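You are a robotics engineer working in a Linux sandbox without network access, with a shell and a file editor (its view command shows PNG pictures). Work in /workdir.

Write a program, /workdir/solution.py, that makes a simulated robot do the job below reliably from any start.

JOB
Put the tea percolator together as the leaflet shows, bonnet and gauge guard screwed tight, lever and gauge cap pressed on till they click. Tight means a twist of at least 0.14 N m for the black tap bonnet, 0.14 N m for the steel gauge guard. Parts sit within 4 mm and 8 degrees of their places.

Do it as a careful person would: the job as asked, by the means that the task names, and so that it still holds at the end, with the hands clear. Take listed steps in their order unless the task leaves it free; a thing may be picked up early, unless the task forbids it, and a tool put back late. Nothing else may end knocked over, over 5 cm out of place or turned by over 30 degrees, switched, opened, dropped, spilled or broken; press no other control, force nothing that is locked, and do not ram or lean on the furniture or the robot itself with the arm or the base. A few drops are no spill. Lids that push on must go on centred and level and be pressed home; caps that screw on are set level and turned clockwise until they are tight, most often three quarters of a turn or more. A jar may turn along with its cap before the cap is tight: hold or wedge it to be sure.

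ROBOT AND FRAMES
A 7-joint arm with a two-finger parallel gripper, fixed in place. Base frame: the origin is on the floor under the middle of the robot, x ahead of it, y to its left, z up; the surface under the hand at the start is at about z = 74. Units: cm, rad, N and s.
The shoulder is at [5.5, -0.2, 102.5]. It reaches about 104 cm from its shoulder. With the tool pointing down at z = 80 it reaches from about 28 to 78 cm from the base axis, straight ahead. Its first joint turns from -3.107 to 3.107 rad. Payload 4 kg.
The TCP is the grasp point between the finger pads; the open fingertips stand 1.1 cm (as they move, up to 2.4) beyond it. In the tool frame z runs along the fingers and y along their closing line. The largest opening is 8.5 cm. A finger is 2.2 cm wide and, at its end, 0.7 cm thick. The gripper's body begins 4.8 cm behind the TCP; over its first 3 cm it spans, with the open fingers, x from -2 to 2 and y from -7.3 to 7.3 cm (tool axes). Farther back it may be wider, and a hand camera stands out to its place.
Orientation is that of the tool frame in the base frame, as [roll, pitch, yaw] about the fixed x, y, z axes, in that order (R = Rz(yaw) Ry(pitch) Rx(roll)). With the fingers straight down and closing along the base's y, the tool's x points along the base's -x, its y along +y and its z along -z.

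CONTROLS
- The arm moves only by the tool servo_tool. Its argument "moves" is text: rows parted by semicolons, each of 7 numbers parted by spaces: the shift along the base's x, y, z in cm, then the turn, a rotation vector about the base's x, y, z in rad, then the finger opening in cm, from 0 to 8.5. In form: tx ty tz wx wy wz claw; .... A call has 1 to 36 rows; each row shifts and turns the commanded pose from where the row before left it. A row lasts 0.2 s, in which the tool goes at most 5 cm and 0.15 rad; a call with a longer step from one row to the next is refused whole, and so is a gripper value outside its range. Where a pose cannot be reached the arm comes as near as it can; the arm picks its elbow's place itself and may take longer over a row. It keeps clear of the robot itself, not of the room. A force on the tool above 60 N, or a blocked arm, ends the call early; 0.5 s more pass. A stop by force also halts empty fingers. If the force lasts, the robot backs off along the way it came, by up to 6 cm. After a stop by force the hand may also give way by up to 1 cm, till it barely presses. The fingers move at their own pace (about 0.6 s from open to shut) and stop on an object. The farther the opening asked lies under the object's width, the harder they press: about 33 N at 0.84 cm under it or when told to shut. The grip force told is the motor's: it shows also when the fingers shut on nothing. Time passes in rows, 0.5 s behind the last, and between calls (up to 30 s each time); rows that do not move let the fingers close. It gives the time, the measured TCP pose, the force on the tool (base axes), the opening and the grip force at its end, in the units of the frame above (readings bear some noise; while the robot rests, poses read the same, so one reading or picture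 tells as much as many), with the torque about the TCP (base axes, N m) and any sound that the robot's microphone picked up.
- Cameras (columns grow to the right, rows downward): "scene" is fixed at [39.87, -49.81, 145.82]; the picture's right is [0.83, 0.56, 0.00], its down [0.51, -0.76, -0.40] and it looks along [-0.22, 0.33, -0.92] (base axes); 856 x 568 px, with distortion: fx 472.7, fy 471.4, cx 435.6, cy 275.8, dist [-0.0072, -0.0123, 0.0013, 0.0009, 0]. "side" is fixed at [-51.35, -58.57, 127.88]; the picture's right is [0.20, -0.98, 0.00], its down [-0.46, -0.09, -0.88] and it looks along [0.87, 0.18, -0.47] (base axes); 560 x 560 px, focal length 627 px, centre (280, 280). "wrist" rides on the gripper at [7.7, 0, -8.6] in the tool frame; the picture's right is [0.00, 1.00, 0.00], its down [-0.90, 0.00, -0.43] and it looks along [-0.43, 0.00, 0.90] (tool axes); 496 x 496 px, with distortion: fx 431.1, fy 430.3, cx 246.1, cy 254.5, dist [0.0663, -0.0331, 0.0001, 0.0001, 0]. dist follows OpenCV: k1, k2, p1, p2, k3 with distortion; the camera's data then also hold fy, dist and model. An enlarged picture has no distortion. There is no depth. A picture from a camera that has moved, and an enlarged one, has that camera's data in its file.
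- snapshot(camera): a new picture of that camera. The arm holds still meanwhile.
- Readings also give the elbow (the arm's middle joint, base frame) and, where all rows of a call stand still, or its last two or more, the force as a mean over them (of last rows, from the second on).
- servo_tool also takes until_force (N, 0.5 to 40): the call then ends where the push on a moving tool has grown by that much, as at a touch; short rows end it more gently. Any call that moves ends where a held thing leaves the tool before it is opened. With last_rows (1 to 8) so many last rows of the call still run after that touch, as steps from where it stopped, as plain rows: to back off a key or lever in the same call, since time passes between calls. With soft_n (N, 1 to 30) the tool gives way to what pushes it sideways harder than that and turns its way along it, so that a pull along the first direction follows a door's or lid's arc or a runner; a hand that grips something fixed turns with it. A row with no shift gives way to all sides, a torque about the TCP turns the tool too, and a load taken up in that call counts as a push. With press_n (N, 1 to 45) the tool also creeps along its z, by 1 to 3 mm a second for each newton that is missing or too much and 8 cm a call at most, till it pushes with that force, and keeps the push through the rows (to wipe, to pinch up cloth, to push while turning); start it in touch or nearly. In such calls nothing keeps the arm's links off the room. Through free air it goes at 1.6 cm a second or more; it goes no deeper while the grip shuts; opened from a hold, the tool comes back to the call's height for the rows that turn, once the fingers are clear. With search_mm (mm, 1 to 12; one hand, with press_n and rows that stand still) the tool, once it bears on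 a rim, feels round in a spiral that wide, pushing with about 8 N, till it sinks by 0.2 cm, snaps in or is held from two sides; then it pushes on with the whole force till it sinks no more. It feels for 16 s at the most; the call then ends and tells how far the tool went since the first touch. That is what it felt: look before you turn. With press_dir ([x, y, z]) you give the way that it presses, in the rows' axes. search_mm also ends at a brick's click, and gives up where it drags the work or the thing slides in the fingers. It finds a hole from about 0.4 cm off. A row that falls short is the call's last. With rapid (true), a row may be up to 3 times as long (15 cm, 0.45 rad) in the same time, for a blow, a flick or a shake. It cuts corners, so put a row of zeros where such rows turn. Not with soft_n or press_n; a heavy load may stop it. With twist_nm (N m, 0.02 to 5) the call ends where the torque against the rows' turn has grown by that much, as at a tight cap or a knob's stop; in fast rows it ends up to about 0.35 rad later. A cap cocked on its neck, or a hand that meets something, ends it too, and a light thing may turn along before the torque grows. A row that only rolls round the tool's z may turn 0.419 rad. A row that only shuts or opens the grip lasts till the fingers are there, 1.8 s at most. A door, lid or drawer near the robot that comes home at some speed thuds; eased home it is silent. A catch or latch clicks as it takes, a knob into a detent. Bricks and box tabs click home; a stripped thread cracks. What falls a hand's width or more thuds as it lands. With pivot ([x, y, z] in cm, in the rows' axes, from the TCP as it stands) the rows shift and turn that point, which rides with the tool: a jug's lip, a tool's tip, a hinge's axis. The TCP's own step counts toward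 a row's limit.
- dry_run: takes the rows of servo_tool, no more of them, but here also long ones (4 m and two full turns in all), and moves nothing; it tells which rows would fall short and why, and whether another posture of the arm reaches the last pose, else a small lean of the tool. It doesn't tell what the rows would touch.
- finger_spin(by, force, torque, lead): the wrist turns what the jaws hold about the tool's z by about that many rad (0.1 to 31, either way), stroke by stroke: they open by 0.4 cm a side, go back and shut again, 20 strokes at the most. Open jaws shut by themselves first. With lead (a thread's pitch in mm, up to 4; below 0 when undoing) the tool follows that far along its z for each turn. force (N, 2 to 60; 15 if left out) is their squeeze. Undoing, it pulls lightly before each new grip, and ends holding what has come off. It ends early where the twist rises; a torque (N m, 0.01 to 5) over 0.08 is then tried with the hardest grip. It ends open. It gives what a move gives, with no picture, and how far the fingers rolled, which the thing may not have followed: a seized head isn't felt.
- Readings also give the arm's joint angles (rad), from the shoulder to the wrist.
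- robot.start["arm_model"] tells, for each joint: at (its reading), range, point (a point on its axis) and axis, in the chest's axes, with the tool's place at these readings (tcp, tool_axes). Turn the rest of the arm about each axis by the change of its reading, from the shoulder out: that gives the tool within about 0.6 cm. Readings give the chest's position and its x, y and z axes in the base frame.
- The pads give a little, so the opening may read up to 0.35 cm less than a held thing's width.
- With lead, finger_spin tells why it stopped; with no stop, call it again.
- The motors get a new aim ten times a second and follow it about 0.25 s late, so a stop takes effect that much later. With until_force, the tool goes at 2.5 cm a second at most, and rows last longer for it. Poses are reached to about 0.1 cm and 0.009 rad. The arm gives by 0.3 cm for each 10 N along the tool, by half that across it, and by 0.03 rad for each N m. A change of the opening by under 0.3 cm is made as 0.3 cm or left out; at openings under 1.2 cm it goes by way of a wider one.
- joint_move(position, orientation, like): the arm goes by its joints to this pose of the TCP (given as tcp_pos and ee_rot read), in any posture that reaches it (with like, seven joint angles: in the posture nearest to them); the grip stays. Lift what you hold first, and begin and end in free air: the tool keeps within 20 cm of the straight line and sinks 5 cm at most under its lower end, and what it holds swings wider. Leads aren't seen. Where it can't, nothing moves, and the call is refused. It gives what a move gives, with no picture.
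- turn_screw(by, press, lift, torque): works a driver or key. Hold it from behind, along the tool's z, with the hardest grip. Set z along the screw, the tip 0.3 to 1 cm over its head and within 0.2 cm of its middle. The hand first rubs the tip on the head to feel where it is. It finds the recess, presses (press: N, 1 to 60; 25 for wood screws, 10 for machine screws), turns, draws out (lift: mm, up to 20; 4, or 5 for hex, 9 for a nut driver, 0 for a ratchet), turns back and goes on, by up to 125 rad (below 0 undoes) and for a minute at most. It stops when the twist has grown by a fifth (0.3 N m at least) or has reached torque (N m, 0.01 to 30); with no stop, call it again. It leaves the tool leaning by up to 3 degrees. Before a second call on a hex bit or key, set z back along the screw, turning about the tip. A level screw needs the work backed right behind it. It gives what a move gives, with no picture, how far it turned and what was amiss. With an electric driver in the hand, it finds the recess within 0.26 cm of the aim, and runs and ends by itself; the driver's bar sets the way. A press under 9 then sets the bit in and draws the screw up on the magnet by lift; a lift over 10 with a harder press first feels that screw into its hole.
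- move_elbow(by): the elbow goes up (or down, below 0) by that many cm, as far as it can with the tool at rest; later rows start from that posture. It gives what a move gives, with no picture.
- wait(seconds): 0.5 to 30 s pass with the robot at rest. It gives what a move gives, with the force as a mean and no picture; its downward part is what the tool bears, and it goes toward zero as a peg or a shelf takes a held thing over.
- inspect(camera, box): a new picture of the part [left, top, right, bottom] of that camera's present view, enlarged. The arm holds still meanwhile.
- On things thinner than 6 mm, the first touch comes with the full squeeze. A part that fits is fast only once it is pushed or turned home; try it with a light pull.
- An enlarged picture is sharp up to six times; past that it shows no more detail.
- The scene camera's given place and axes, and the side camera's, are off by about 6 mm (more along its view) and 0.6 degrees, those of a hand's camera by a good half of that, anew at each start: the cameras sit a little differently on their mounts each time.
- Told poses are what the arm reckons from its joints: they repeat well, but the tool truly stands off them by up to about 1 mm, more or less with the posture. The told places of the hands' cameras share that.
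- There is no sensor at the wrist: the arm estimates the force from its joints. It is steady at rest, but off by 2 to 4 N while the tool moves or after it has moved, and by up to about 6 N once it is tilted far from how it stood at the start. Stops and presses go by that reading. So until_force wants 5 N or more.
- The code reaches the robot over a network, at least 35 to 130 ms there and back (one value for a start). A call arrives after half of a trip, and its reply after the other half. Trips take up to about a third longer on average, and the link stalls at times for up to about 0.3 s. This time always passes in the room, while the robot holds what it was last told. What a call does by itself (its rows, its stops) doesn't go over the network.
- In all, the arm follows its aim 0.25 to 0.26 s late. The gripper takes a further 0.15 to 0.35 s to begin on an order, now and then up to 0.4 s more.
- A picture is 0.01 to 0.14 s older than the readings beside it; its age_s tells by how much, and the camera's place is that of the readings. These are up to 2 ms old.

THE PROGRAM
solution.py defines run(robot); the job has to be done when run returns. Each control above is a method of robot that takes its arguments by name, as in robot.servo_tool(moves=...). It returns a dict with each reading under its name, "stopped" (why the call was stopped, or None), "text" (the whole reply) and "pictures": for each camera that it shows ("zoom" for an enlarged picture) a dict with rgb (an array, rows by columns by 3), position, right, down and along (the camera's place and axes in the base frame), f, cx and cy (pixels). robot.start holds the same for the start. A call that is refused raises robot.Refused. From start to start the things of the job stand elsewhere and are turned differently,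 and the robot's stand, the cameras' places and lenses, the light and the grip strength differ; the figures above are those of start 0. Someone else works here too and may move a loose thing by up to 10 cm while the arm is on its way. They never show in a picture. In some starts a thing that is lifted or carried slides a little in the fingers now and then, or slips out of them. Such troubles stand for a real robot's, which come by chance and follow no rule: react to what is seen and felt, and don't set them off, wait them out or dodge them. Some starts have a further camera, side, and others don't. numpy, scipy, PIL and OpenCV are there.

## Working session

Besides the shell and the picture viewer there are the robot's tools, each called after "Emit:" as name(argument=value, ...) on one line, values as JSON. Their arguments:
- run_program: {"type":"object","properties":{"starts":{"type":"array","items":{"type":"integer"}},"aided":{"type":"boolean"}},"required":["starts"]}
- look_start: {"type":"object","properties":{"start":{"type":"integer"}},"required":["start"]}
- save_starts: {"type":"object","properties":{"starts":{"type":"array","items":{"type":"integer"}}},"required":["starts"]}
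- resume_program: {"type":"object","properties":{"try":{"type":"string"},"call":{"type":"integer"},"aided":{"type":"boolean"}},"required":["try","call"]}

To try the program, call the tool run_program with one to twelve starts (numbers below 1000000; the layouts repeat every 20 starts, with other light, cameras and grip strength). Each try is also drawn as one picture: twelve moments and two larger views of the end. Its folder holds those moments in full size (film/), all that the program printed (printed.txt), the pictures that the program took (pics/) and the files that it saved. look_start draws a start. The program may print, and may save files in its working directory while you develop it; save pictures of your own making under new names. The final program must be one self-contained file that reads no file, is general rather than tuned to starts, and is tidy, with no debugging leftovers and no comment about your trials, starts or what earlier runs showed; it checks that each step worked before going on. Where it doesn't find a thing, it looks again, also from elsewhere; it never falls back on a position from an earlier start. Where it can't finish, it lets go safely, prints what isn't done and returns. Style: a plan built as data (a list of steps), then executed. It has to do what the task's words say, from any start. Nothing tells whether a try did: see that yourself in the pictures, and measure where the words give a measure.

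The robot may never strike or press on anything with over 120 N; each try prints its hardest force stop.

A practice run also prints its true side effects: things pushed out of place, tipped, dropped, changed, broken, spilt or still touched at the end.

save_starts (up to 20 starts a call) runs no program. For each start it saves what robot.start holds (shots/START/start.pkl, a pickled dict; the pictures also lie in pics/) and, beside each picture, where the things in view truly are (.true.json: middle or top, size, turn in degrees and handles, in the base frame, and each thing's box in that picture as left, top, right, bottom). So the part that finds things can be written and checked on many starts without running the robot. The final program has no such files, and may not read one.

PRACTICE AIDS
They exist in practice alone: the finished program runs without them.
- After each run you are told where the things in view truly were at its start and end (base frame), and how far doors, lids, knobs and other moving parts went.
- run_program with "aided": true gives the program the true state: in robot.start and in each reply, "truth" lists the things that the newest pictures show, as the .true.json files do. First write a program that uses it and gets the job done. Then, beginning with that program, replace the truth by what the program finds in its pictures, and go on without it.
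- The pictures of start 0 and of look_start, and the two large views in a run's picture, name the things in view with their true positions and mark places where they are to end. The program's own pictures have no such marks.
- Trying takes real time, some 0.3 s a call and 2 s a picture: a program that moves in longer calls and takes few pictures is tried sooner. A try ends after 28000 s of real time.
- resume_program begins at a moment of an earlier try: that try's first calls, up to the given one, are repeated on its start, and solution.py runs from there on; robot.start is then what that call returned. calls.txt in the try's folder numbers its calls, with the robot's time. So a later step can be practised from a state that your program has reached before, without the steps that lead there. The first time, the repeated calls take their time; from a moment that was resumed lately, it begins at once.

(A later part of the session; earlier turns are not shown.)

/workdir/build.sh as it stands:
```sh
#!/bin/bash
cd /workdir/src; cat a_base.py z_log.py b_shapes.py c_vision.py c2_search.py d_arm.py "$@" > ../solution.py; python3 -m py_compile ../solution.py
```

```bash
cd /workdir/src; ls -la; wc -l *.py; cat build.sh; cat a_base.py z_log.py
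```

```text
total 156
drwxr-xr-x 2 agent agent  4096 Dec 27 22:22 .
drwxr-xr-x 9 agent agent  4096 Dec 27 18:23 ..
-rw-r--r-- 1 agent agent  2122 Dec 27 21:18 a_base.py
-rw-r--r-- 1 agent agent  9801 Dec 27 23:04 b_shapes.py
-rw-r--r-- 1 agent agent  5107 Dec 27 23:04 c2_search.py
-rw-r--r-- 1 agent agent 12709 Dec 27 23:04 c_vision.py
-rw-r--r-- 1 agent agent 10256 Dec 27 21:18 d_arm.py
-rw-r--r-- 1 agent agent  2781 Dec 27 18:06 e_common.py
-rw-r--r-- 1 agent agent  1330 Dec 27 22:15 e_cup.py
-rw-r--r-- 1 agent agent  2860 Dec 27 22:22 e_data.py
-rw-r--r-- 1 agent agent  1563 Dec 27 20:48 e_drop.py
-rw-r--r-- 1 agent agent  3363 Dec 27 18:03 e_exp1.py
-rw-r--r-- 1 agent agent   476 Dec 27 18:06 e_exp2.py
-rw-r--r-- 1 agent agent   693 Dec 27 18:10 e_exp3.py
-rw-r--r-- 1 agent agent  1472 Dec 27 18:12 e_exp4.py
-rw-r--r-- 1 agent agent   971 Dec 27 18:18 e_exp5.py
-rw-r--r-- 1 agent agent   924 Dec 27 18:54 e_exp6.py
-rw-r--r-- 1 agent agent  1470 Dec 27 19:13 e_exp7.py
-rw-r--r-- 1 agent agent  1574 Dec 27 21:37 e_hook.py
-rw-r--r-- 1 agent agent   646 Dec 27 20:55 e_views.py
-rw-r--r-- 1 agent agent 36347 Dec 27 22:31 f_job.py
-rw-r--r-- 1 agent agent  4743 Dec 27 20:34 z_log.py
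    80 a_base.py
   222 b_shapes.py
    86 c2_search.py
   250 c_vision.py
   191 d_arm.py
    39 e_common.py
    24 e_cup.py
    53 e_data.py
    28 e_drop.py
    47 e_exp1.py
     8 e_exp2.py
    13 e_exp3.py
    22 e_exp4.py
    14 e_exp5.py
    22 e_exp6.py
    28 e_exp7.py
    28 e_hook.py
    12 e_views.py
   708 f_job.py
    73 z_log.py
  1948 total
"""Puts the tea percolator together in the order of its leaflet. Units: cm, rad, N."""
from dataclasses import dataclass, field
from itertools import product

import cv2
import numpy as np
from scipy.optimize import least_squares
from scipy.spatial.transform import Rotation

UP = np.array([0., 0., 1.])


class Trouble(Exception):
    """Something did not go as it should; the step may be tried again."""


class Stuck(Exception):
    """A step cannot be finished."""


def ranked(scored):
    return sorted(scored, key=lambda item: -item[0])


def best(scored):
    return ranked(scored)[0]


def turn(vector):
    return Rotation.from_rotvec(vector).as_matrix()


def turn_between(start, end):
    return Rotation.from_matrix(end @ start.T).as_rotvec()


def wrap(angle):
    return (angle + np.pi) % (2 * np.pi) - np.pi


def heading(vector):
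    return np.arctan2(vector[1], vector[0])


def tool(azimuth, lean=0.):
    """Fingers down, the hand camera on the side `azimuth`, the hand leaning to that side."""
    return turn(azimuth * UP) @ turn([0, lean, 0]) @ np.diag([1., -1, -1])


# An outline is an array of edge points, each with the edge's direction.

def line(a, b, n=12):
    a, b = np.array(a, float), np.array(b, float)
    along = (np.arange(n)[:, None] + .5) / n
    return np.hstack([a + along * (b - a), np.tile((b - a) / np.linalg.norm(b - a), (n, 1))])


def circle(r, z, n=48):
    t = (np.arange(n) + .5) / n * 2 * np.pi
    return np.stack([r * np.cos(t), r * np.sin(t), z + 0 * t, -np.sin(t), np.cos(t), 0 * t], 1)


def polygon(corners, n=12):
    return np.vstack([line(a, b, n) for a, b in zip(corners, corners[1:] + corners[:1])])


def rectangle(x, y, z, n=12):
    return polygon([(x, y, z), (-x, y, z), (-x, -y, z), (x, -y, z)], n)


def placed(outline, p, R=np.eye(3)):
    return np.hstack([outline[:, :3] @ R.T + p, outline[:, 3:] @ R.T])


def sight_lines(points, eye):
    """Points on the way from each point to the eye."""
    ray = eye - points
    ray /= np.linalg.norm(ray, axis=1, keepdims=True)
    return points[:, None] + ray[:, None] * np.geomspace(.06, 16, 48)[:, None]


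import pickle, time
np.set_printoptions(suppress=True, linewidth=220, precision=3)
class Log:
    def __init__(s): s.f = None; s.n = 0; s.k = 0; s.truth = {}; s.shots = []; s.t0 = time.time(); s.quiet = False; s.held = None; s.last_stop = ''
    def say(s, *a):
        if s.quiet: return
        if s.f is None: s.f = open('log.txt', 'w')
        print(*[np.round(x, 3) if isinstance(x, (float, np.floating)) else x for x in a], file=s.f, flush=True)
    def call(s, kind, arm, options, n):
        r = arm.reply
        if r['stopped']: s.last_stop = r['stopped'][:200]
        skip = ('clock','tcp_pos','ee_rot','contact_force','moment','width','gripper_force','joint angles','elbow','chest position','chest axes',"joints allow a turn about the tool's z of")
        extra = [l for l in r['text'].split('\n') if l.split(':')[0] not in skip and l.strip() and l != r['stopped']]
        s.say('  ', '#%d' % s.n, kind, n, options or '', np.round(arm.p, 2), 'err', np.round(arm.p - arm.aim_p, 2), np.round(turn_between(arm.aim_R, arm.R), 3), 'F', r['contact_force'], 'M', r['moment'], 'w', r['width'], r['gripper_force'], 'q7', round(arm.q[6], 2), 't', r['clock'], *(['|', str(r['stopped']).split('; the commanded pose')[0], extra] if extra or r['stopped'] else []))
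    def shot(s, shot, pic):
        if s.quiet: return
        shot.n = s.n
        cv2.imwrite(('pano%03d.jpg' if 'position' not in pic else 'z%03d.jpg') % s.n, np.clip(shot.rgb, 0, 255).astype(np.uint8)[..., ::-1], [cv2.IMWRITE_JPEG_QUALITY, 95])
        s.shots.append(dict({k: v for k, v in pic.items() if k != 'rgb'}, n=s.n, truth={k: (v.get('centre'), v.get('yaw'), v.get('tilt'), v['n']) for k, v in s.truth.items()}, eye=shot.eye, axes=shot.axes, hand=shot.hand))
        pickle.dump(s.shots, open('shots.pkl', 'wb'))
    def draw(s, shots, outlines, name):
        if s.quiet: return
        ims = []
        for shot, E in zip(shots, outlines):
            im = (255 * (shot.rgb / 255) ** .7).astype(np.uint8)
            for u in shot.pixels(E[:, :3]):
                if np.abs(u).max() < 5000: cv2.circle(im, tuple(np.round(u * 8).astype(int)), 7, (0, 255, 0), -1, cv2.LINE_AA, 3)
            ims.append(im)
        cv2.imwrite('o%03d_%s.jpg' % (s.n, name.replace(' ', '_')), np.hstack(ims)[..., ::-1])
    def wrap(s, robot):
        log = s
        class Proxy:
            start = robot.start; Refused = robot.Refused
            def __getattr__(self, name):
                def call(**k):
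                    r = getattr(robot, name)(**k); log.n += 1; log.note(r); return r
                return call
        s.note(robot.start); return Proxy()
    def note(s, r):
        t = r.get('truth')
        if t:
            if isinstance(t, dict): t = t.get('things', [])
            for th in t:
                old = s.truth.get(th['name'])
                if old and 'tray' not in th['name'] and not (s.held and s.held.split()[-1] == th['name'].split()[-1]) and 'centre' in th and (np.linalg.norm(np.subtract(old['centre'], th['centre'])) > .25 or abs(old.get('tilt', 0) - th.get('tilt', 0)) > 2):
                    s.say('MOVED', th['name'], old['centre'], old.get('yaw'), old.get('tilt'), '#%d' % old['n'], '->', th['centre'], th.get('yaw'), th.get('tilt'), '#%d' % s.n)
                s.truth[th['name']] = dict(th, n=s.n)
    def true(s, name):
        for k, v in s.truth.items():
            if k.split()[-1] == name.split()[-1]: return v
    def error(s, name, thing):
        t = s.true(name)
        return t and thing and 'err %s tilt %s' % (np.round(thing.middle - t['centre'], 2), t['tilt'])
    def site(s, along):
        t = s.true('percolator')
        if t: return np.array(t['centre'][:2]) + (along - 6.75) * turn(np.radians(t['yaw'] + 270) * UP)[:2, 0]
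    def held_at(s, shot, name, held):
        s.shots[-1]['held'] = (name, held.p, held.R); pickle.dump(s.shots, open('shots.pkl', 'wb'))
    def final(s, job):
        job.robot.snapshot(camera='scene'); job.arm.snapshot()
        t = s.true('percolator')
        out = ''
        if t:
            R = turn(np.radians(t['yaw'] + 270) * UP); p = np.r_[t['centre'][:2], 74] - 6.75 * R[:, 0]
            for i, step in enumerate(PLAN):
                u = s.true(step.part)
                if not u: continue
                d = (np.r_[u['centre'][:2], u['foot_top_z'][0]] - p) @ R - ((TAP, GAUGE, POT)[(i > 4) + (i > 8)], 0, step.seat)
                yaw = 0 if SHAPES[step.part].round else (u['yaw'] - t['yaw'] + 90) % 180 - 90
                if np.linalg.norm(d) > .25 or u['tilt'] > 3 or abs(yaw) > 3: out += '%s %s tilt %s yaw %s age %d; ' % (step.part, np.round(d, 2), u['tilt'], yaw, s.n - u['n'])
        print('real', round(time.time() - s.t0), 'calls', s.n, out)
LOG = Log()cat: build.sh: No such file or directory
```

```bash
cd /workdir/src; cat b_shapes.py
```

```text
@dataclass
class Shape:
    """A turned part, as (radius, height) from its foot up, with further rings and edges on it."""
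    profile: list
    rings: list = ()
    edges: np.ndarray = field(default_factory=lambda: np.zeros((0, 6)))
    tint: tuple = (.31, .36)        # the shares of red and of blue in its colour
    round: bool = True
    reversible: bool = False

    @property
    def height(self):
        return max(self.profile[-1][1], self.edges[:, 2].max(initial=0))

    @property
    def radius(self):
        return max(max(r for r, _ in self.profile), np.hypot(*self.edges[:, :2].T).max(initial=0))

    @property
    def reach(self):
        return np.hypot(self.radius, self.height / 2)

    def radius_at(self, height):
        r, z = np.array(self.profile).T
        return np.interp(height, z + 1e-4 * np.arange(len(z)), r, 0, 0)

    def holds(self, points):
        return np.hypot(points[..., 0], points[..., 1]) < self.radius_at(points[..., 2]) - .012

    def all_edges(self, eye):
        edges = [circle(r, z) for r, z in [*self.profile, *self.rings]] + [self.edges]
        for (r0, z0), (r1, z1) in zip(self.profile, self.profile[1:]):
            if z1 - z0 > .5:
                cosine = (r0 + (eye[2] - z0) * (r1 - r0) / (z1 - z0)) / (np.hypot(*eye[:2]) + 1e-6)
                for side in (1, -1) if abs(cosine) < .98 else ():
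                    a = heading(eye) + side * np.arccos(cosine)
                    out = np.array([np.cos(a), np.sin(a), 0])
                    edges.append(line(r0 * out + z0 * UP, r1 * out + z1 * UP, int(min(24, 4 + 5 * (z1 - z0)))))
        return np.vstack(edges)

    def outline(self, eye):
        """The edges that show from `eye`, in the shape's own frame."""
        edges = self.all_edges(eye)
        return edges[~self.holds(sight_lines(edges[:, :3], eye)).any(1)]

    def skin(self):
        rings = [circle(r0 + t * (r1 - r0), z0 + t * (z1 - z0), int(12 + 8 * max(r0, r1)))
                 for (r0, z0), (r1, z1) in zip(self.profile, self.profile[1:])
                 for t in np.linspace(0, 1, 2 + int(np.hypot(r1 - r0, z1 - z0)))]
        return np.vstack(rings + [self.edges])[:, :3]

    def rests(self):
        """The turns in which it may come to rest, each with the height of its middle."""
        def height(R):
            return R[2, 2] * self.height / 2 - (self.skin() @ R[2]).min()

        lying = [min((turn((0, tilt, 0)) @ turn(roll * UP) for tilt in np.radians(range(88, 102))), key=height)
                 for roll in np.arange(1 if self.round else 4) * np.pi / 4]
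        turns = [np.eye(3)] if self.radius > 4 else [np.eye(3), turn((0, np.pi, 0)), *lying]
        return [(R, height(R)) for R in turns]


class Lever(Shape):
    """A cone with a flat blade on it, whose faces look along x."""

    def holds(self, points):
        x, y, z = np.abs(points[..., 0]), np.abs(points[..., 1]), points[..., 2]
        return super().holds(points) | ((x < .4) & (y < .85 + .1 * (z - 2.7)) & (z > 2.7) & (z < 6.1))


class Pan(Shape):
    """A flat box with slats across it, long along y."""

    def holds(self, points):
        return (np.abs(points - UP) < (2.7, 5.4, .95)).all(-1)

    def outline(self, eye):
        return self.edges


def blade():
    sides = [line((x, .9 * s, 2.8), (x, 1.25 * s, 5.8), 12) for x in (-.47, .47) for s in (1, -1)]
    return np.vstack(sides + [rectangle(.47, .95, 6.2, 10)])


def pan_rim(x, y, r):
    corner = placed(circle(r, 2, 28)[:7], (x - r, y - r, 0))
    quarter = np.vstack([corner, line((x, 0, 2), (x, y - r, 2), 7), line((0, y, 2), (x - r, y, 2), 6)])
    return np.vstack([quarter * (a, b, 1, a, b, 1) for a in (1, -1) for b in (1, -1)])


SHAPES = {
    'drip pan': Pan([(0, 0), (0, 2)], edges=np.vstack([pan_rim(2.79, 5.49, .8), pan_rim(2.52, 5.22, .55)]), round=False),
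    'valve cup': Shape([(.8, 0), (.97, .3), (.97, 3)], [(.79, 3)]),
    'plunger': Shape([(.6, 0), (.6, 2), (.4, 2), (.4, 5.45), (.3, 5.6)], tint=(.44, .19)),
    'bonnet': Shape([(2, 0), (2, 2.16), (1.86, 2.53)], [(.47, 2.75), (1.66, 0)]),
    'lever': Lever([(1.2, 0), (.93, 2.7)], edges=blade(), tint=(.6, .2), round=False),
    'seal': Shape([(.52, 0), (.6, .11), (.61, 1.46), (.5, 1.6)], [(.29, 1.6)], tint=(.54, .16), reversible=True),
    'guard': Shape([(1.5, 0), (1.49, 1.56), (1.05, 1.89), (1.03, 8.94), (.97, 9)], [(.84, 9)], tint=(.27, .4)),
    'tube': Shape([(.6, 0), (.6, 8.5), (.52, 8.6)], [(.39, 8.6)], tint=(.28, .37), reversible=True),
    'cap': Shape([(1.4, 0), (1.41, 1.24), (1.15, 2.8), (.9, 3.1)], [(1.07, 0)], tint=(.16, .57)),
    'stem': Shape([(2.4, 0), (2.4, .44), (.5, 1.37), (.5, 7.3), (1.1, 7.3), (1.1, 7.5), (.5, 7.5), (.5, 12.58),
                   (.38, 12.8)]),
    'basket': Shape([(4.52, .3), (4.52, 4)], [(4.41, 4), (.9, 4), (.56, 4)]),
    'cover': Shape([(4.7, .4), (4.7, .55), (1.08, .6), (1.08, 2.4), (.9, 2.6)]),
    'lid': Shape([(7.8, 1.16), (1.56, 2.85), (1.6, 4.57), (1.31, 4.9)]),
}
BLOCK = np.vstack([rectangle(5.1, y, 1.8, 16) for y in (.6, 1.8)])      # the top of the block for plunger and tube

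# The body's frame stands on the table under the pot's axis, its x along the pipe toward the tap.
POT, GAUGE, TAP = 0., 11.65, 17.75
RIM = 22.5


@dataclass
class Thing:
    shape: Shape
    p: np.ndarray
    R: np.ndarray = field(default_factory=lambda: np.eye(3))

    def local(self, points):
        return (points - self.p) @ self.R

    def skin(self):
        return self.shape.skin() @ self.R.T + self.p

    @property
    def middle(self):
        return self.p + self.R[:, 2] * self.shape.height / 2

    @property
    def tilt(self):
        return np.arccos(np.clip(self.R[2, 2], -1, 1))

    def moved(self, shift=0., spin=(0, 0, 0)):
        """The thing shifted, and turned about its middle."""
        R = turn(spin) @ self.R
        return Thing(self.shape, self.middle + shift - R[:, 2] * self.shape.height / 2, R)

    def tipped_to(self, tilt):
        level = np.cross(UP, self.R[:, 2])
        return self.moved(spin=level / (np.linalg.norm(level) + 1e-9) * (tilt - self.tilt))

    def reversals(self):
        """The poses that look much like this one: end for end and, unless it is round, rolled."""
        rolls = [self.moved(spin=roll * self.R[:, 2]) for roll in np.arange(1 if self.shape.round else 4) * np.pi / 4]
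        axis = UP if abs(self.R[2, 2]) < .5 else self.R[:, 0]
        return rolls + [thing.moved(spin=np.pi * axis) for thing in rolls]


class Body(Shape):
    """The pot with its handles, its pipe and the plate under it."""

    def holds(self, points):
        x, y, z = points[..., 0], points[..., 1], points[..., 2]
        r = np.hypot(x, y)
        return (((r < 7.55) & ((r > 7.1) | (z < 7.9)) & (z < RIM - .2))
                | ((np.hypot(x - TAP, y) < 1.6) & (z > 8.5) & (z < 12.1))
                | ((np.hypot(y, z - 9.8) < .7) & (x > 7.5) & (x < TAP)))

    def skin(self):
        posts = [Shape([(r, low), (r, high)]).skin() + (x, 0, 0)
                 for x, r, low, high in ((POT, 7.7, 0, RIM), (TAP, 1.7, 7, 12.2), (GAUGE, 1, 8, 11.85))]
        handles = [rectangle(2.6, 10.95, z, 24)[:, :3] for z in (17.5, 19.5)]
        return np.vstack(posts + handles + [self.edges[:, :3]])


def body_edges():
    plate = [line((8, y, .6), (21.2, y, .6), 24) for y in (-6.1, 6.1)] + [line((21.35, -6, .6), (21.35, 6, .6), 24)]
    pipe = [line((GAUGE + 1.1, y, 9.8), (TAP - 1.8, y, 9.8), 10) for y in (-.8, .8)]
    sockets = [placed(circle(r, z, 24), (x, 0, 0)) for x, r, z in ((TAP, 1.6, 12.2), (TAP, 1.19, 12.2), (GAUGE, 1, 11.85))]
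    return np.vstack(plate + pipe + sockets)


BODY = Body([(7.67, RIM - .15)], [(3.3, 8.9), (2.89, 8.9)], body_edges())


def fingertip(width):
    """How far the fingertips stand beyond the TCP."""
    return 2.4 - 5.83 + np.sqrt(5.83 ** 2 - (width / 2 - .55) ** 2)


def hand_boxes(width):
    """The hand as boxes (low corner, high corner) in the tool frame."""
    g, tip, elbow = width / 2, fingertip(width), min(6.1 + .2 * width, 7.4)
    finger = [((-1.1, g, tip - 3.75), (1.1, g + .68, tip)),
              ((-.75, g, tip - 3.75), (.75, g + 1.35, tip - .65)),
              ((-1.35, g, tip - 5.6), (1.35, g + 3, tip - 3.9)),
              ((-.6, g, tip - 7.5), (.6, (g + 3.6 + elbow) / 2, tip - 5.3)),
              ((-.6, g, -9.3), (.6, elbow, tip - 7.3)),
              ((-2, g, -10.3), (2, max(g + 1.4, 3), tip - 6.1))]
    other = [((x0, -y1, z0), (x1, -y0, z1)) for (x0, y0, z0), (x1, y1, z1) in finger]
    rest = [((-2, -4.4, -10.3), (2, 4.4, -4.8)), ((-3.75, -3.75, -35), (3.75, 3.75, -10.3)),
            ((-5.45, -1.7, -12.1), (-3.2, 1.7, -8.45)), ((6.4, -2.2, -11.7), (9.6, 2.2, -8.5)),
            ((3.7, -1.5, -12.8), (7, 1.5, -10.3)), ((0, -4.5, -16.6), (7.5, 4.5, -14)),
            ((-5.5, -5.5, -38), (5.5, 5.5, -24))]
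    return np.array(finger + other + rest)


def room(points, p, R, width):
    """The least distance between the hand and the points."""
    boxes, local = hand_boxes(width), ((points - p) @ R)[:, None]
    outside = np.maximum(boxes[:, 0] - local, local - boxes[:, 1])
    return (np.linalg.norm(np.maximum(outside, 0), axis=2) + np.minimum(outside.max(2), 0)).min(initial=9)


def hand_depths(R, width):
    """How far below the TCP each of the hand's boxes reaches."""
    return -(hand_boxes(width) * R[2]).min(1).sum(1)


def pad_edges(width):
    gap, root = width / 2 + .017, fingertip(width) - 3.72
    edges = []
    for s in (1, -1):
        edges += [line((x, s * y, root + start), (x, s * y, root + 3), 16)
                  for x, y, start in ((1.1, gap + .154, .1), (1.1, gap + .661, .1), (-1.1, gap, .9))]
        edges += [line((1.1, s * (gap + y), z), (1.1, s * (gap + .61), z), 8)
                  for y, z in ((.05, root + 3.409), (.2, root))]
    return np.vstack(edges)
```

```bash
cd /workdir/src; cat c_vision.py
```

```text
FINE = 64       # steps per unit in which a picture's slopes are kept


def tones(rgb):
    return np.sqrt(rgb.astype(np.float32) + 8) * 20


def slopes(image, blur):
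    smooth = cv2.GaussianBlur(image, (0, 0), blur)
    return cv2.Sobel(smooth, cv2.CV_32F, 1, 0) / 8, cv2.Sobel(smooth, cv2.CV_32F, 0, 1) / 8


def doubled(gx, gy):
    """The slopes of all colours as one vector at twice their angle, so that their sign does not matter."""
    return np.dstack([(gx * gx - gy * gy).sum(2), 2 * (gx * gy).sum(2)])


class Shot:
    """A picture with its camera."""

    def __init__(self, picture, eye=None, axes=None):
        self.rgb = picture['rgb'].astype(np.uint8)
        if eye is None:
            eye = np.array(picture['position'], float)
            axes = Rotation.from_matrix(np.array([picture[k] for k in ('right', 'down', 'along')]).T).as_matrix()
        self.eye, self.axes = eye, axes
        self.focal = np.array([picture['f'], picture.get('fy', picture['f'])])
        self.centre = np.array([picture['cx'], picture['cy']])
        self.dist = np.array(picture.get('dist', np.zeros(5)), float)
        self.slopes = [np.round(slope * FINE).astype(np.int16) for slope in slopes(tones(self.rgb), 1.)]
        self.hand = None

    def pixels(self, points):
        local = (np.asarray(points) - self.eye) @ self.axes
        xy = local[..., :2] / np.maximum(local[..., 2:], 1e-3)
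        if self.dist.any():
            k1, k2, p1, p2, k3 = self.dist
            x, y = xy[..., 0], xy[..., 1]
            r2 = np.minimum(x * x + y * y, 1.5)
            gain = 1 + r2 * (k1 + r2 * (k2 + r2 * k3))
            xy = np.stack([x * gain + 2 * p1 * x * y + p2 * (r2 + 2 * x * x),
                           y * gain + p1 * (r2 + 2 * y * y) + 2 * p2 * x * y], -1)
        return xy * self.focal + self.centre

    def per_cm(self, point):
        return self.focal[0] / ((point - self.eye) @ self.axes[:, 2])

    def inside(self, uv, margin=3):
        return ((uv > margin) & (uv < np.array(self.rgb.shape[1::-1]) - 1 - margin)).all(-1)

    def sample(self, uv, image=None):
        uv = uv.astype(np.float32)
        return cv2.remap(self.rgb if image is None else image, uv[..., 0], uv[..., 1], cv2.INTER_LINEAR,
                         borderMode=cv2.BORDER_REPLICATE)

    def normals(self, outline):
        uv = self.pixels(outline[:, :3])
        tangent = self.pixels(outline[:, :3] + .01 * outline[:, 3:]) - uv
        return uv, tangent[:, ::-1] * (1, -1) / (np.linalg.norm(tangent, axis=1, keepdims=True) + 1e-9)

    def match(self, outline, reach):
        """For each outline point the nearest clear edge across it: place, normal and weight."""
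        uv, normal = self.normals(outline)
        steps = np.arange(-reach, reach + .01, .25)
        at = uv[:, None] + steps[:, None] * normal[:, None]
        gx, gy = (self.sample(at, slope) / FINE for slope in self.slopes)
        strength = np.linalg.norm(gx * normal[:, :1, None] + gy * normal[:, 1:, None], axis=2)
        peak = np.zeros(strength.shape, bool)
        peak[:, 1:-1] = (strength[:, 1:-1] >= strength[:, :-2]) & (strength[:, 1:-1] > strength[:, 2:])
        pick = np.arange(len(uv)), (peak * strength / (strength + 4) * np.exp(-.5 * (steps / reach) ** 2)).argmax(1)
        weight = strength[pick] ** 2 / ((gx[pick] ** 2 + gy[pick] ** 2).sum(1) + 4)
        return at[pick], normal, weight * (peak[pick] & self.inside(uv))

    def agreement(self, outline, offsets, step):
        """How well the outline lies on edges when it is shifted by each of the offsets, which are `step` cm apart."""
        uv, (x, y) = self.pixels(outline[:, :3] + offsets[::7, None]), self.normals(outline)[1].T
        blur = .4 * step * self.per_cm(outline[:, :3].mean(0))
        size = np.array(self.rgb.shape[1::-1])
        low = np.clip(uv.min((0, 1)) - 20, 0, size - 8).astype(int)
        high = np.clip(uv.max((0, 1)) + 20, low + 8, size).astype(int)
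        gx, gy = (slope[low[1]:high[1], low[0]:high[0]] / np.float32(FINE) for slope in self.slopes)
        edges = cv2.GaussianBlur(doubled(gx, gy), (0, 0), blur)
        edges /= np.linalg.norm(edges, axis=2, keepdims=True) + 4 / (1 + blur)
        scores = []
        for part in np.array_split(offsets, len(offsets) // 1000 + 1):
            uv = self.pixels(outline[:, :3] + part[:, None])
            along = (self.sample(uv - low, edges) * np.c_[x * x - y * y, 2 * x * y]).sum(2)
            scores.append((along * self.inside(uv)).mean(1))
        return np.concatenate(scores)

    def unhidden(self, points, others=()):
        """Which points are in the picture and behind neither the fingers nor the other things."""
        way = sight_lines(points, self.eye)
        free = self.inside(self.pixels(points))
        for thing in others:
            free &= ~thing.shape.holds(thing.local(way)).any(1)
        if self.hand:
            p, R, width = self.hand
            eye, local = (self.eye - p) @ R, (points - p) @ R
            for low, high in hand_boxes(width)[[0, 1, 2, 6, 7, 8]]:
                a, b = (low - local) / (eye - local + 1e-9), (high - local) / (eye - local + 1e-9)
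                enter, leave = np.minimum(a, b).max(1), np.maximum(a, b).min(1)
                free &= (enter > leave) | (leave < .01)
        return free


def lattice(axes, spans, steps):
    """A grid of offsets along the axes."""
    ticks = [np.arange(-round(span / step), round(span / step) + 1) * step for span, step in zip(spans, steps)]
    return np.stack(np.meshgrid(*ticks), -1).reshape(-1, len(ticks)) @ np.array(axes)


def fit(shots, outlines, pose, start, spread, reaches=(8, 5, 3, 2)):
    """Lays outlines on the pictures' edges. pose(x, shot) places them; x stays near `start`.

    outlines(x, shot) gives what the shot shows, in the frame that pose places. Returns x and the share that fits.
    """
    start, spread = np.array(start, float), np.array(spread, float)
    x = start.copy()
    for reach in reaches:
        views = [(shot, outlines(x, shot)) for shot in shots]
        views = [(shot, edges, *shot.match(placed(edges, *pose(x, shot)), reach)) for shot, edges in views if len(edges)]
        if not views:
            return x, 0.
        weight = np.concatenate([view[-1] for view in views])

        def misses(y):
            return np.concatenate([((shot.pixels(placed(edges, *pose(y, shot))[:, :3]) - at) * normal).sum(1)
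                                   for shot, edges, at, normal, _ in views])

        def costs(d):
            r = np.sqrt(weight) * misses(start + d * spread) * 4 / reach
            return np.r_[np.sign(r) * np.sqrt(np.log1p(r * r)) * reach / 2.8, d]

        x = start + least_squares(costs, (x - start) / spread, max_nfev=12).x * spread
    return x, float(np.mean(weight * (np.abs(misses(x)) < 1.6)))


def seen_edges(thing, shot, others=()):
    edges = thing.shape.outline(thing.local(shot.eye))
    return edges[shot.unhidden(placed(edges, thing.p, thing.R)[:, :3], others)]


def find_near(shots, thing, span, others=(), rise=.01, spin=1e-4):
    """The thing's pose near the one supposed: up to `span` aside, about `rise` up and `spin` turned."""
    views = [(shot, placed(seen_edges(thing, shot, others), thing.p, thing.R)) for shot in shots]
    views = [(shot, edges) for shot, edges in views if len(edges) >= 8]
    if not views:
        return thing, 0.
    step = max(span / 25, 2.5 / max(shot.per_cm(thing.middle) for shot, _ in views))
    offsets = lattice(np.eye(3)[:2], (span, span), (step, step))
    p = thing.p + offsets[sum(shot.agreement(edges, offsets, step) for shot, edges in views).argmax()]

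    def pose(x, _=None):
        return p + x[:3], turn(x[3] * UP) @ thing.R

    x, share = fit(shots, lambda x, shot: seen_edges(Thing(thing.shape, *pose(x)), shot, others), pose,
                   np.zeros(4), (.3, .3, rise, spin), (5, 3, 2))
    return Thing(thing.shape, *pose(x)), share


def find_free(shots, thing, span, rise, others=()):
    """Like find_near, for a thing that the first shot shows about there, at any height near the one supposed.

    A lying thing may be propped up at one end, and the shots may disagree a little about its place.
    """
    ray, level = shots[0].eye - thing.middle, np.cross(UP, thing.R[:, 2])
    step = max(span / 7, 2 / shots[0].per_cm(thing.middle))
    offsets = lattice([(1, 0, 0), (0, 1, 0), ray / np.linalg.norm(ray)], (span, span, rise), (step, step, 3 * step))
    guesses = []
    for tip in lattice([level], [.36 * (level @ level > .5)], [.12]):
        guess, scores = thing.moved(spin=tip), np.zeros(len(offsets))
        for shot in shots:
            edges = seen_edges(guess, shot, others)
            if len(edges) >= 8:
                scores += shot.agreement(placed(edges, guess.p, guess.R), offsets, 1.5 * step) / len(shots)
        guesses.append((scores.max() * (1 - np.linalg.norm(tip) / 2), guess.moved(offsets[scores.argmax()])))
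    guess = best(guesses)[1]

    def pose(x, shot):
        moved = guess.moved(x[:3] + shot.axes[:, :2] @ x[6:].reshape(-1, 2)[shots.index(shot)], guess.R @ x[3:6])
        return moved.p, moved.R

    spread = [.3, .3, .3, .05, .05, 1e-4 if thing.shape.round else .3] + [.03] * 2 * len(shots)
    reaches = [reach for reach in (12, 8, 5, 3, 2) if reach < max(6, shots[0].per_cm(guess.middle) / 4)]
    x, share = fit(shots, lambda x, shot: seen_edges(Thing(thing.shape, *pose(x, shot)), shot, others), pose,
                   np.zeros(len(spread)), spread, reaches)
    return guess.moved(x[:3], guess.R @ x[3:6]), share


def find_held(shot, thing):
    """The pose of a thing between the fingers, where it may have slid down and, if it is large, tipped."""
    p, R, width = shot.hand
    pivot = p + R[:, 2] * (fingertip(width) - .6)
    large = max(thing.shape.height, 2 * thing.shape.radius) > 8

    def pose(x, _=None):
        Q = turn(R[:, 1] * x[3])
        return pivot + Q @ (thing.p - pivot) + R[:, :2] @ x[:2] - x[2] * UP, Q @ thing.R

    def edges(x, _=None):
        return seen_edges(Thing(thing.shape, *pose(x)), shot)

    slides, tips = np.arange(-.6, 1.8, .03), np.arange(-.2, .21, .025) if large else np.zeros(1)
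    aside, outline = fit([shot], edges, pose, np.zeros(4), (.02, .15, .02, .002), (6,))[0][1], edges(np.array([0, 0, .3, 0]))
    if len(outline) < 8:
        return thing, 0.
    scores = np.array([shot.agreement(placed(outline, *pose(np.array([0, aside, 0, tip]))), -np.outer(slides, UP), .05)
                       - .3 * abs(tip) for tip in tips])
    i, j = np.unravel_index(scores.argmax(), scores.shape)
    x, share = fit([shot], edges, pose, (0, aside, slides[j], tips[i]), (.03, .05, .2, .02 if large else 1e-4), (5, 3, 2))
    return Thing(thing.shape, *pose(x * (1, 0, 1, 1))), share


def colour_match(thing, shots, others=()):
    """From 0 to 1: how well the pictures show the thing's colour at its place."""
    points = thing.shape.skin()
    points = points[points[:, 2] > .45 * thing.shape.height] * (.75, .75, 1) @ thing.R.T + thing.p
    points = points[::len(points) // 80 + 1]
    colours = np.vstack([shot.sample(shot.pixels(points)[None])[0][shot.unhidden(points, others)] for shot in shots]) + 4.
    if len(colours) < 8:
        return 0.
    tint = np.median(colours / colours.sum(1, keepdims=True), 0)[::2]
    vivid = np.subtract(thing.shape.tint, Shape.tint)
    LOG.tint = tint  #DEV
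    miss = min(np.linalg.norm(tint - Shape.tint - gain * vivid) for gain in np.arange(.6, 1.7, .1))
    return float(np.exp(-.5 * (max(miss - .04, 0) / .05) ** 2))


def find_ring(shots, centre, inner, outer, span):
    """The middle of a flat ring: edges along both rims, none between them."""
    step = (outer - inner) / 14
    n, m = int((outer + .1) / step), int(span / step)
    y, x = np.mgrid[-n:n + 1, -n:n + 1] * step
    r, angle = np.hypot(x, y), np.arctan2(y, x)
    rims = sum(np.exp(-.5 * ((r - q) / step) ** 2) / q for q in (inner, outer))
    band = 1. * ((r > inner + 2.5 * step) & (r < outer - 2.5 * step))
    kernels = rims * np.cos(2 * angle) / rims.sum(), rims * np.sin(2 * angle) / rims.sum(), -band / band.sum()
    y, x = np.mgrid[-n - m:n + m + 1, -n - m:n + m + 1] * step
    total = 0
    for shot in shots:
        image = shot.sample(shot.pixels(centre + np.stack([x, y, 0 * x], -1))).astype(np.float32)
        a, b = cv2.split(doubled(*slopes(image, .8)))
        size = np.hypot(a, b)
        total += sum(cv2.filter2D(layer / (size + 16), -1, kernel.astype(np.float32))
                     for layer, kernel in zip((a, b, size), kernels))[n:-n, n:-n] / len(shots)
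    v, u = np.unravel_index(total.argmax(), total.shape)
    return centre + ((u - m) * step, (v - m) * step, 0)
```

```bash
cd /workdir/src; cat c2_search.py d_arm.py
```

```text
class Area:
    """A square of the table, as a grid, with the pictures that show it."""

    def __init__(self, shots, centre, half, step):
        self.shots, self.step, self.levels = shots, step, {}
        n = int(half / step / 2) * 4
        ticks = (np.arange(n) - (n - 1) / 2) * step
        self.grid = np.dstack([*np.meshgrid(ticks + centre[0], ticks + centre[1]), np.zeros((n, n))]).astype(np.float32)
        self.coarse = cv2.resize(self.grid, (n // 4, n // 4), interpolation=cv2.INTER_AREA)

    def level(self, z):
        """The direction of the edges, as a doubled angle, if they all lay at height z."""
        if z not in self.levels:
            total, count = 0, 0
            for shot in self.shots:
                uv = cv2.resize(shot.pixels(self.coarse + z * UP), self.grid.shape[1::-1])
                (a, b), seen = cv2.split(doubled(*slopes(tones(shot.sample(uv)), .8))), shot.inside(uv)
                total, count = total + np.stack([a, b]) * seen / (np.hypot(a, b) + 9), count + seen
            self.levels[z] = (total / np.maximum(count, 1) ** .7).astype(np.float32)
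        return self.levels[z]

    def agreement(self, edges):
        """How well the level edges lie on edges of the pictures, for each place of the grid."""
        n, total = int(np.abs(edges[:, :2]).max() / self.step) + 2, 0
        for z in np.unique(edges[:, 2]):
            part = edges[edges[:, 2] == z]
            u, v = np.round(part[:, :2] / self.step).astype(int).T + n
            angle = 2 * np.arctan2(part[:, 4], part[:, 3])
            for layer, weights in zip(self.level(round(z, 2)), (-np.cos(angle), -np.sin(angle))):
                kernel = np.zeros((2 * n + 1, 2 * n + 1), np.float32)
                np.add.at(kernel, (v, u), weights / len(edges))
                total = total + cv2.filter2D(layer, -1, kernel, borderType=cv2.BORDER_CONSTANT)
        return total

    def candidates(self, edges, z, count, yaws=(0.,)):
        """The likeliest places and turns for a thing with these level edges that stands at height z."""
        peaks, peak_yaws, found = -np.inf, 0., []
        for yaw in yaws:
            scores = self.agreement(placed(edges, z * UP, turn(yaw * UP)))
            peaks, peak_yaws = np.maximum(scores, peaks), np.where(scores > peaks, yaw, peak_yaws)
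        self.levels.clear()
        for _ in range(count):
            v, u = np.unravel_index(peaks.argmax(), peaks.shape)
            found.append((self.grid[v, u] + z * UP, peak_yaws[v, u], float(peaks[v, u])))
            cv2.circle(peaks, (int(u), int(v)), int(1.2 / self.step), -1, -1)
        return found

    def find(self, shape, z, others):
        """The likeliest pose, with its score, of an upright shape that stands at height z clear of the other things."""
        edges, guesses, found = shape.outline(40 * UP), [], [(0., None)]
        yaws = (0.,) if shape.round else np.arange(0, np.pi, .35 / shape.radius)
        for p, yaw, score in self.candidates(edges[edges[:, 5] == 0], z, 40, yaws):
            thing = Thing(shape, p, turn(yaw * UP))
            if not any(other.shape.holds(other.local(p + np.outer((.5, 1, 2, 4), UP))).any() for other in others):
                guesses.append((score * colour_match(thing, self.shots, others), thing))
        for _, guess in ranked(guesses)[:4]:
            thing, share = find_near(self.shots, guess, .15, others, .3, 1e-4 if shape.round else .1)
            found.append((share * colour_match(thing, self.shots, others), Thing(shape, np.r_[thing.p[:2], z], thing.R)))
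        LOG.found = found  #DEV
        return best(found)


def find_anyhow(shape, shots, centre, half, others):
    """Scored poses, the likeliest first, of a shape that rests in any way at about the centre's height."""
    guesses, found = [], []
    for shot in shots:
        area = Area([shot], centre, half, max(1.6 / shot.per_cm(centre), .04))
        for R, height in shape.rests():
            edges = placed(shape.outline(40 * R[2]), -R[:, 2] * shape.height / 2, R)
            edges = edges[np.abs(edges[:, 5]) < .5]
            edges[:, 2] = np.round(edges[:, 2] * 2) / 2
            yaws = (0.,) if shape.round and abs(R[2, 2]) > .5 else np.arange(0, 2 * np.pi, min(.3 / shape.reach, .2))
            for p, yaw, score in area.candidates(edges, centre[2] + height, int(half) + 1, yaws):
                thing = Thing(shape, p - R[:, 2] * shape.height / 2, R).moved(spin=yaw * UP)
                if score > .2:
                    guesses.append((score * colour_match(thing, [shot], others), shot, thing))
    for _, shot, guess in ranked(guesses)[:10]:
        ray, views = shot.eye - guess.middle, [shot] + [other for other in shots if other is not shot]
        thing, share = find_free(views, guess.moved(ray / ray[2] * .8), .4, 1.6, others)
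        found.append((share * colour_match(thing, shots, others), thing))
    if found:
        for thing in best(found)[1].reversals():
            thing, share = find_free(shots, thing, .5, .5, others)
            found.append((share * colour_match(thing, shots, others), thing))
    return ranked(found)

class Arm:
    """The arm with its gripper and its hand camera."""

    def __init__(self, robot):
        self.robot, self.model = robot, robot.start['arm_model']
        self.read(robot.start)
        self.heard = []
        self.aim_p, self.aim_R, self.opening = self.p, self.R, min(self.width, 8.5)
        self.lens = Shot(robot.start['pictures'].get('wrist') or robot.snapshot(camera='wrist')['pictures']['wrist'])
        self.eye, self.axes = np.array([7.69, 0, -8.72]), self.R.T @ self.lens.axes
        self.base = np.array(robot.start['chest position']) + self.model['point'][0]

    def read(self, reply):
        self.p, self.R = np.array(reply['tcp_pos']), Rotation.from_euler('xyz', reply['ee_rot']).as_matrix()
        self.q, self.width = np.array(reply['joint angles']), reply['width']
        self.force, self.reply = np.array(reply['contact_force']), reply
        return reply

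    def rebase(self):
        self.aim_p, self.aim_R = self.p, self.R

    def send(self, rows, **options):
        for first in range(0, len(rows), 36):
            part = np.round(rows[first:first + 36], 4)
            text = '; '.join(' '.join(f'{value:.4f}' for value in row) for row in part)
            reply = self.read(self.robot.servo_tool(moves=text, **options))
            for row in part:
                self.aim_p, self.aim_R = self.aim_p + row[:3], turn(row[3:6]) @ self.aim_R
            LOG.call('servo', self, options, len(part))  #DEV
            self.heard += [row for row in reply['text'].split('\n') if row.startswith('heard')]
            short = 'out of reach' in reply['text']
            if reply['stopped'] or short or 'press_n' in options:
                self.rebase()
            if reply['stopped'] or short:
                break
        return reply

    def move(self, p=None, R=None, opening=None, step=4., swing=.14, rest=0, **options):
        """A straight move in rows of `step` cm and `swing` rad at most, then `rest` rows at rest."""
        shift = np.zeros(3) if p is None else p - self.aim_p
        spin = np.zeros(3) if R is None else turn_between(self.aim_R, R)
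        self.opening = self.opening if opening is None else float(np.clip(opening, 0, 8.5))
        n = int(max(1, np.ceil(np.linalg.norm(shift) / step), np.ceil(np.linalg.norm(spin) / swing)))
        return self.send([[*shift / n, *spin / n, self.opening]] * n + [[0] * 6 + [self.opening]] * rest, **options)

    def settle(self, p, R):
        """Moves until the readings show the pose."""
        for gain in 1, .7, .5:
            if np.linalg.norm((p - self.p) * (1, 1, .3)) < .07:
                break
            self.move(self.aim_p + gain * (p - self.p), R, rest=1)

    def forward(self, q):
        p, R = np.array(self.model['tcp']), np.array(self.model['tool_axes']).T
        for i in reversed(range(7)):
            Q, point = turn(np.array(self.model['axis'][i]) * (q[i] - self.model['at'][i])), self.model['point'][i]
            p, R = point + Q @ (p - point), Q @ R
        return p + self.robot.start['chest position'], R

    def outward(self, p):
        return heading(p - self.base)

    def posture(self, p, R, bend=.1):
        """Joint angles for the pose with the elbow up, or None if it is out of reach."""
        azimuth = self.outward(p - 31 * R[:, 2])
        liked = np.array([azimuth, .3, 0, 1.7, 0, 1.15, wrap(heading(R[:, 0]) - azimuth)])
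        low, high = (np.array(self.model['range']) + (.08, -.08)).T

        def misses(q):
            at, axes = self.forward(q)
            return np.r_[at - p, 30 * turn_between(R, axes), (q - liked) * (.05, .005, .05, .005, .025, .005, .005)]

        found = least_squares(misses, np.clip(liked, low + .01, high - .01), bounds=(low, high), max_nfev=30)
        return found.x if np.linalg.norm(found.fun[:6]) < .05 and found.x[3] > bend else None

    def within_reach(self, p, R):
        """The place itself, or one nearer to the robot at which the elbow is still well bent."""
        inward = np.r_[(self.base - p)[:2], 0]
        for share in np.arange(0, .5, .03):
            if self.posture(p + share * inward, R, .55) is not None:
                return p + share * inward
        return p

    def stretch(self, p, R):
        """The share of the arm's length that the pose takes."""
        shoulder, elbow, wrist = np.array(self.model['point'])[[1, 3, 5]]
        away = p - np.linalg.norm(wrist - self.model['tcp']) * R[:, 2] - shoulder - self.robot.start['chest position']
        return np.linalg.norm(away) / (np.linalg.norm(elbow - shoulder) + np.linalg.norm(wrist - elbow))

    def winding(self, p, R):
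        """How far the hand is turned against the arm."""
        return wrap(heading(np.cross(R[:, 1], -UP)) - self.outward(p))

    def swing(self, p, R):
        """Goes round the base to a pose, never winding the wrist past its half turn."""
        start, level = self.aim_p, (1, 1, 0)
        sweep = wrap(self.outward(p) - self.outward(start))
        spin = sweep + self.winding(p, R) - self.winding(start, self.aim_R)
        tilt, end = turn_between(self.aim_R, turn(-spin * UP) @ R), turn(-sweep * UP) @ (p - self.base)
        way = abs(sweep) * max(np.linalg.norm(end * level), np.linalg.norm((start - self.base) * level))
        n = int(max((way + np.linalg.norm(self.base + end - start)) / 4.5, (abs(spin) + np.linalg.norm(tilt)) / .145)) + 1
        poses = [(self.base + turn(t * sweep * UP) @ ((1 - t) * (start - self.base) + t * end),
                  turn(t * spin * UP) @ turn(t * tilt) @ self.aim_R) for t in np.linspace(0, 1, n + 1)]
        return self.send([[*(b - a), *turn_between(A, B), self.opening] for (a, A), (b, B) in zip(poses, poses[1:])])

    def jump(self, p, R):
        """Goes by the joints into the usual posture. The tool may sink by 5 cm on the way."""
        q, angles = self.posture(p, R), Rotation.from_matrix(R).as_euler('xyz')
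        if q is None:
            raise Trouble('a pose is out of reach')
        try:
            self.read(self.robot.joint_move(position=p.tolist(), orientation=angles.tolist(), like=q.tolist()))
        except self.robot.Refused as why:
            raise Trouble(f'the arm cannot get there: {why}')
        self.rebase()
        LOG.call('jump', self, {}, 0)  #DEV

    def at(self, p, R):
        return np.linalg.norm(self.p - p) < .6 and np.linalg.norm(turn_between(self.R, R)) < .05

    def shot(self, picture):
        shot = Shot(picture, self.p + self.R @ self.eye, self.R @ self.axes)
        shot.hand = self.p, self.R, self.width
        LOG.shot(shot, picture)  #DEV
        return shot

    def snapshot(self):
        return self.shot(self.robot.snapshot(camera='wrist')['pictures']['wrist'])

    def zoom(self, points, margin=0.):
        """An enlarged picture round the points, with `margin` cm to spare."""
        lens, points = self.lens, np.atleast_2d(points)
        lens.eye, lens.axes = self.p + self.R @ self.eye, self.R @ self.axes
        uv, size = lens.pixels(points), np.array(lens.rgb.shape[1::-1])
        half = np.clip(np.ptp(uv, axis=0).max() / 2 + margin * lens.per_cm(points.mean(0)), 42, size.min() / 2)
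        middle = np.clip((uv.min(0) + uv.max(0)) / 2, half, size - half)
        box = np.r_[middle - half, middle + half].astype(int).tolist()
        return self.shot(self.robot.inspect(camera='wrist', box=box)['pictures']['zoom'])

    def panorama(self):
        """The whole view at twice the detail, pieced together from four enlarged pictures."""
        size, focal = 2 * self.lens.rgb.shape[0], 2 * self.lens.focal[0]
        eye, axes = self.p + self.R @ self.eye, self.R @ self.axes
        v, u = np.mgrid[1.5:size:4, 1.5:size:4] - (size - 1) / 2
        points = eye + np.stack([u, v, focal + 0 * u], -1) @ axes.T
        rgb, total = 0, 1e-6
        for left, top in (0, 0), (0, .46), (.46, 0), (.46, .46):
            box = (np.array([left, top, left + .54, top + .54]) * size / 2).astype(int).tolist()
            tile = self.shot(self.robot.inspect(camera='wrist', box=box)['pictures']['zoom'])
            uv = cv2.resize(tile.pixels(points).astype(np.float32), (size, size))
            weight = np.clip(np.minimum(uv, np.array(tile.rgb.shape[1::-1]) - 1 - uv).min(-1, keepdims=True), 1e-3, 60)
            weight = weight.astype(np.float32)
            rgb, total = rgb + weight * tile.sample(uv), total + weight
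        return self.shot(dict(rgb=np.round(rgb / total), f=focal, cx=(size - 1) / 2, cy=(size - 1) / 2))

    def overhead(self, eye):
        """The pose in which the camera looks straight down from `eye`."""
        R = tool(self.outward(eye), np.arcsin(self.axes[0, 2]))
        return eye - R @ self.eye, R

    def calibrate(self):
        """Corrects the camera's mount by the finger pads in its pictures."""
        shots = []
        for width, z in (5, .3), (8.5, -.3):
            self.move(opening=width, rest=5)
            shots += [self.zoom(self.p + self.R @ (1.1, side * (width / 2 + .3), z), 2.5) for side in (1, -1)]

        def pose(x, shot):
            p, R, _ = shot.hand
            return p + R @ x[:3], R @ turn(x[3:])

        def edges(_, shot):
            return pad_edges(shot.hand[2])

        sight = self.eye / np.linalg.norm(self.eye)
        offsets = lattice([sight, (0, 1, 0), np.cross(sight, (0, 1, 0))], (1.5, 1, 1), (.13, .06, .06))
        scores = np.mean([shot.agreement(placed(edges(0, shot), *shot.hand[:2]), offsets @ shot.hand[1].T, .06)
                          for shot in shots], 0)
        x, share = fit(shots, edges, pose, [*offsets[scores.argmax()], 0, 0, 0], (.3, .3, .3, .006, .006, .006), (6, 4, 3, 2))
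        LOG.say('calib', x, share, scores.max())  #DEV
        LOG.draw(shots, [placed(edges(x, s), *pose(x, s)) for s in shots], 'calib')  #DEV
        if scores.max() > .25:
            self.eye, self.axes = turn(-x[3:]) @ (self.eye - x[:3]), turn(-x[3:]) @ self.axes
        return scores.max() > .25

    def swivel_camera(self, point, shift):
        """Turns the camera's mount about the fingers, so that what it placed at `point` moves by `shift`."""
        arm = (point - self.p) @ self.R
        Q = turn(np.cross(arm, shift @ self.R) / (arm @ arm))
        self.eye, self.axes = Q @ self.eye, Q @ self.axes
```

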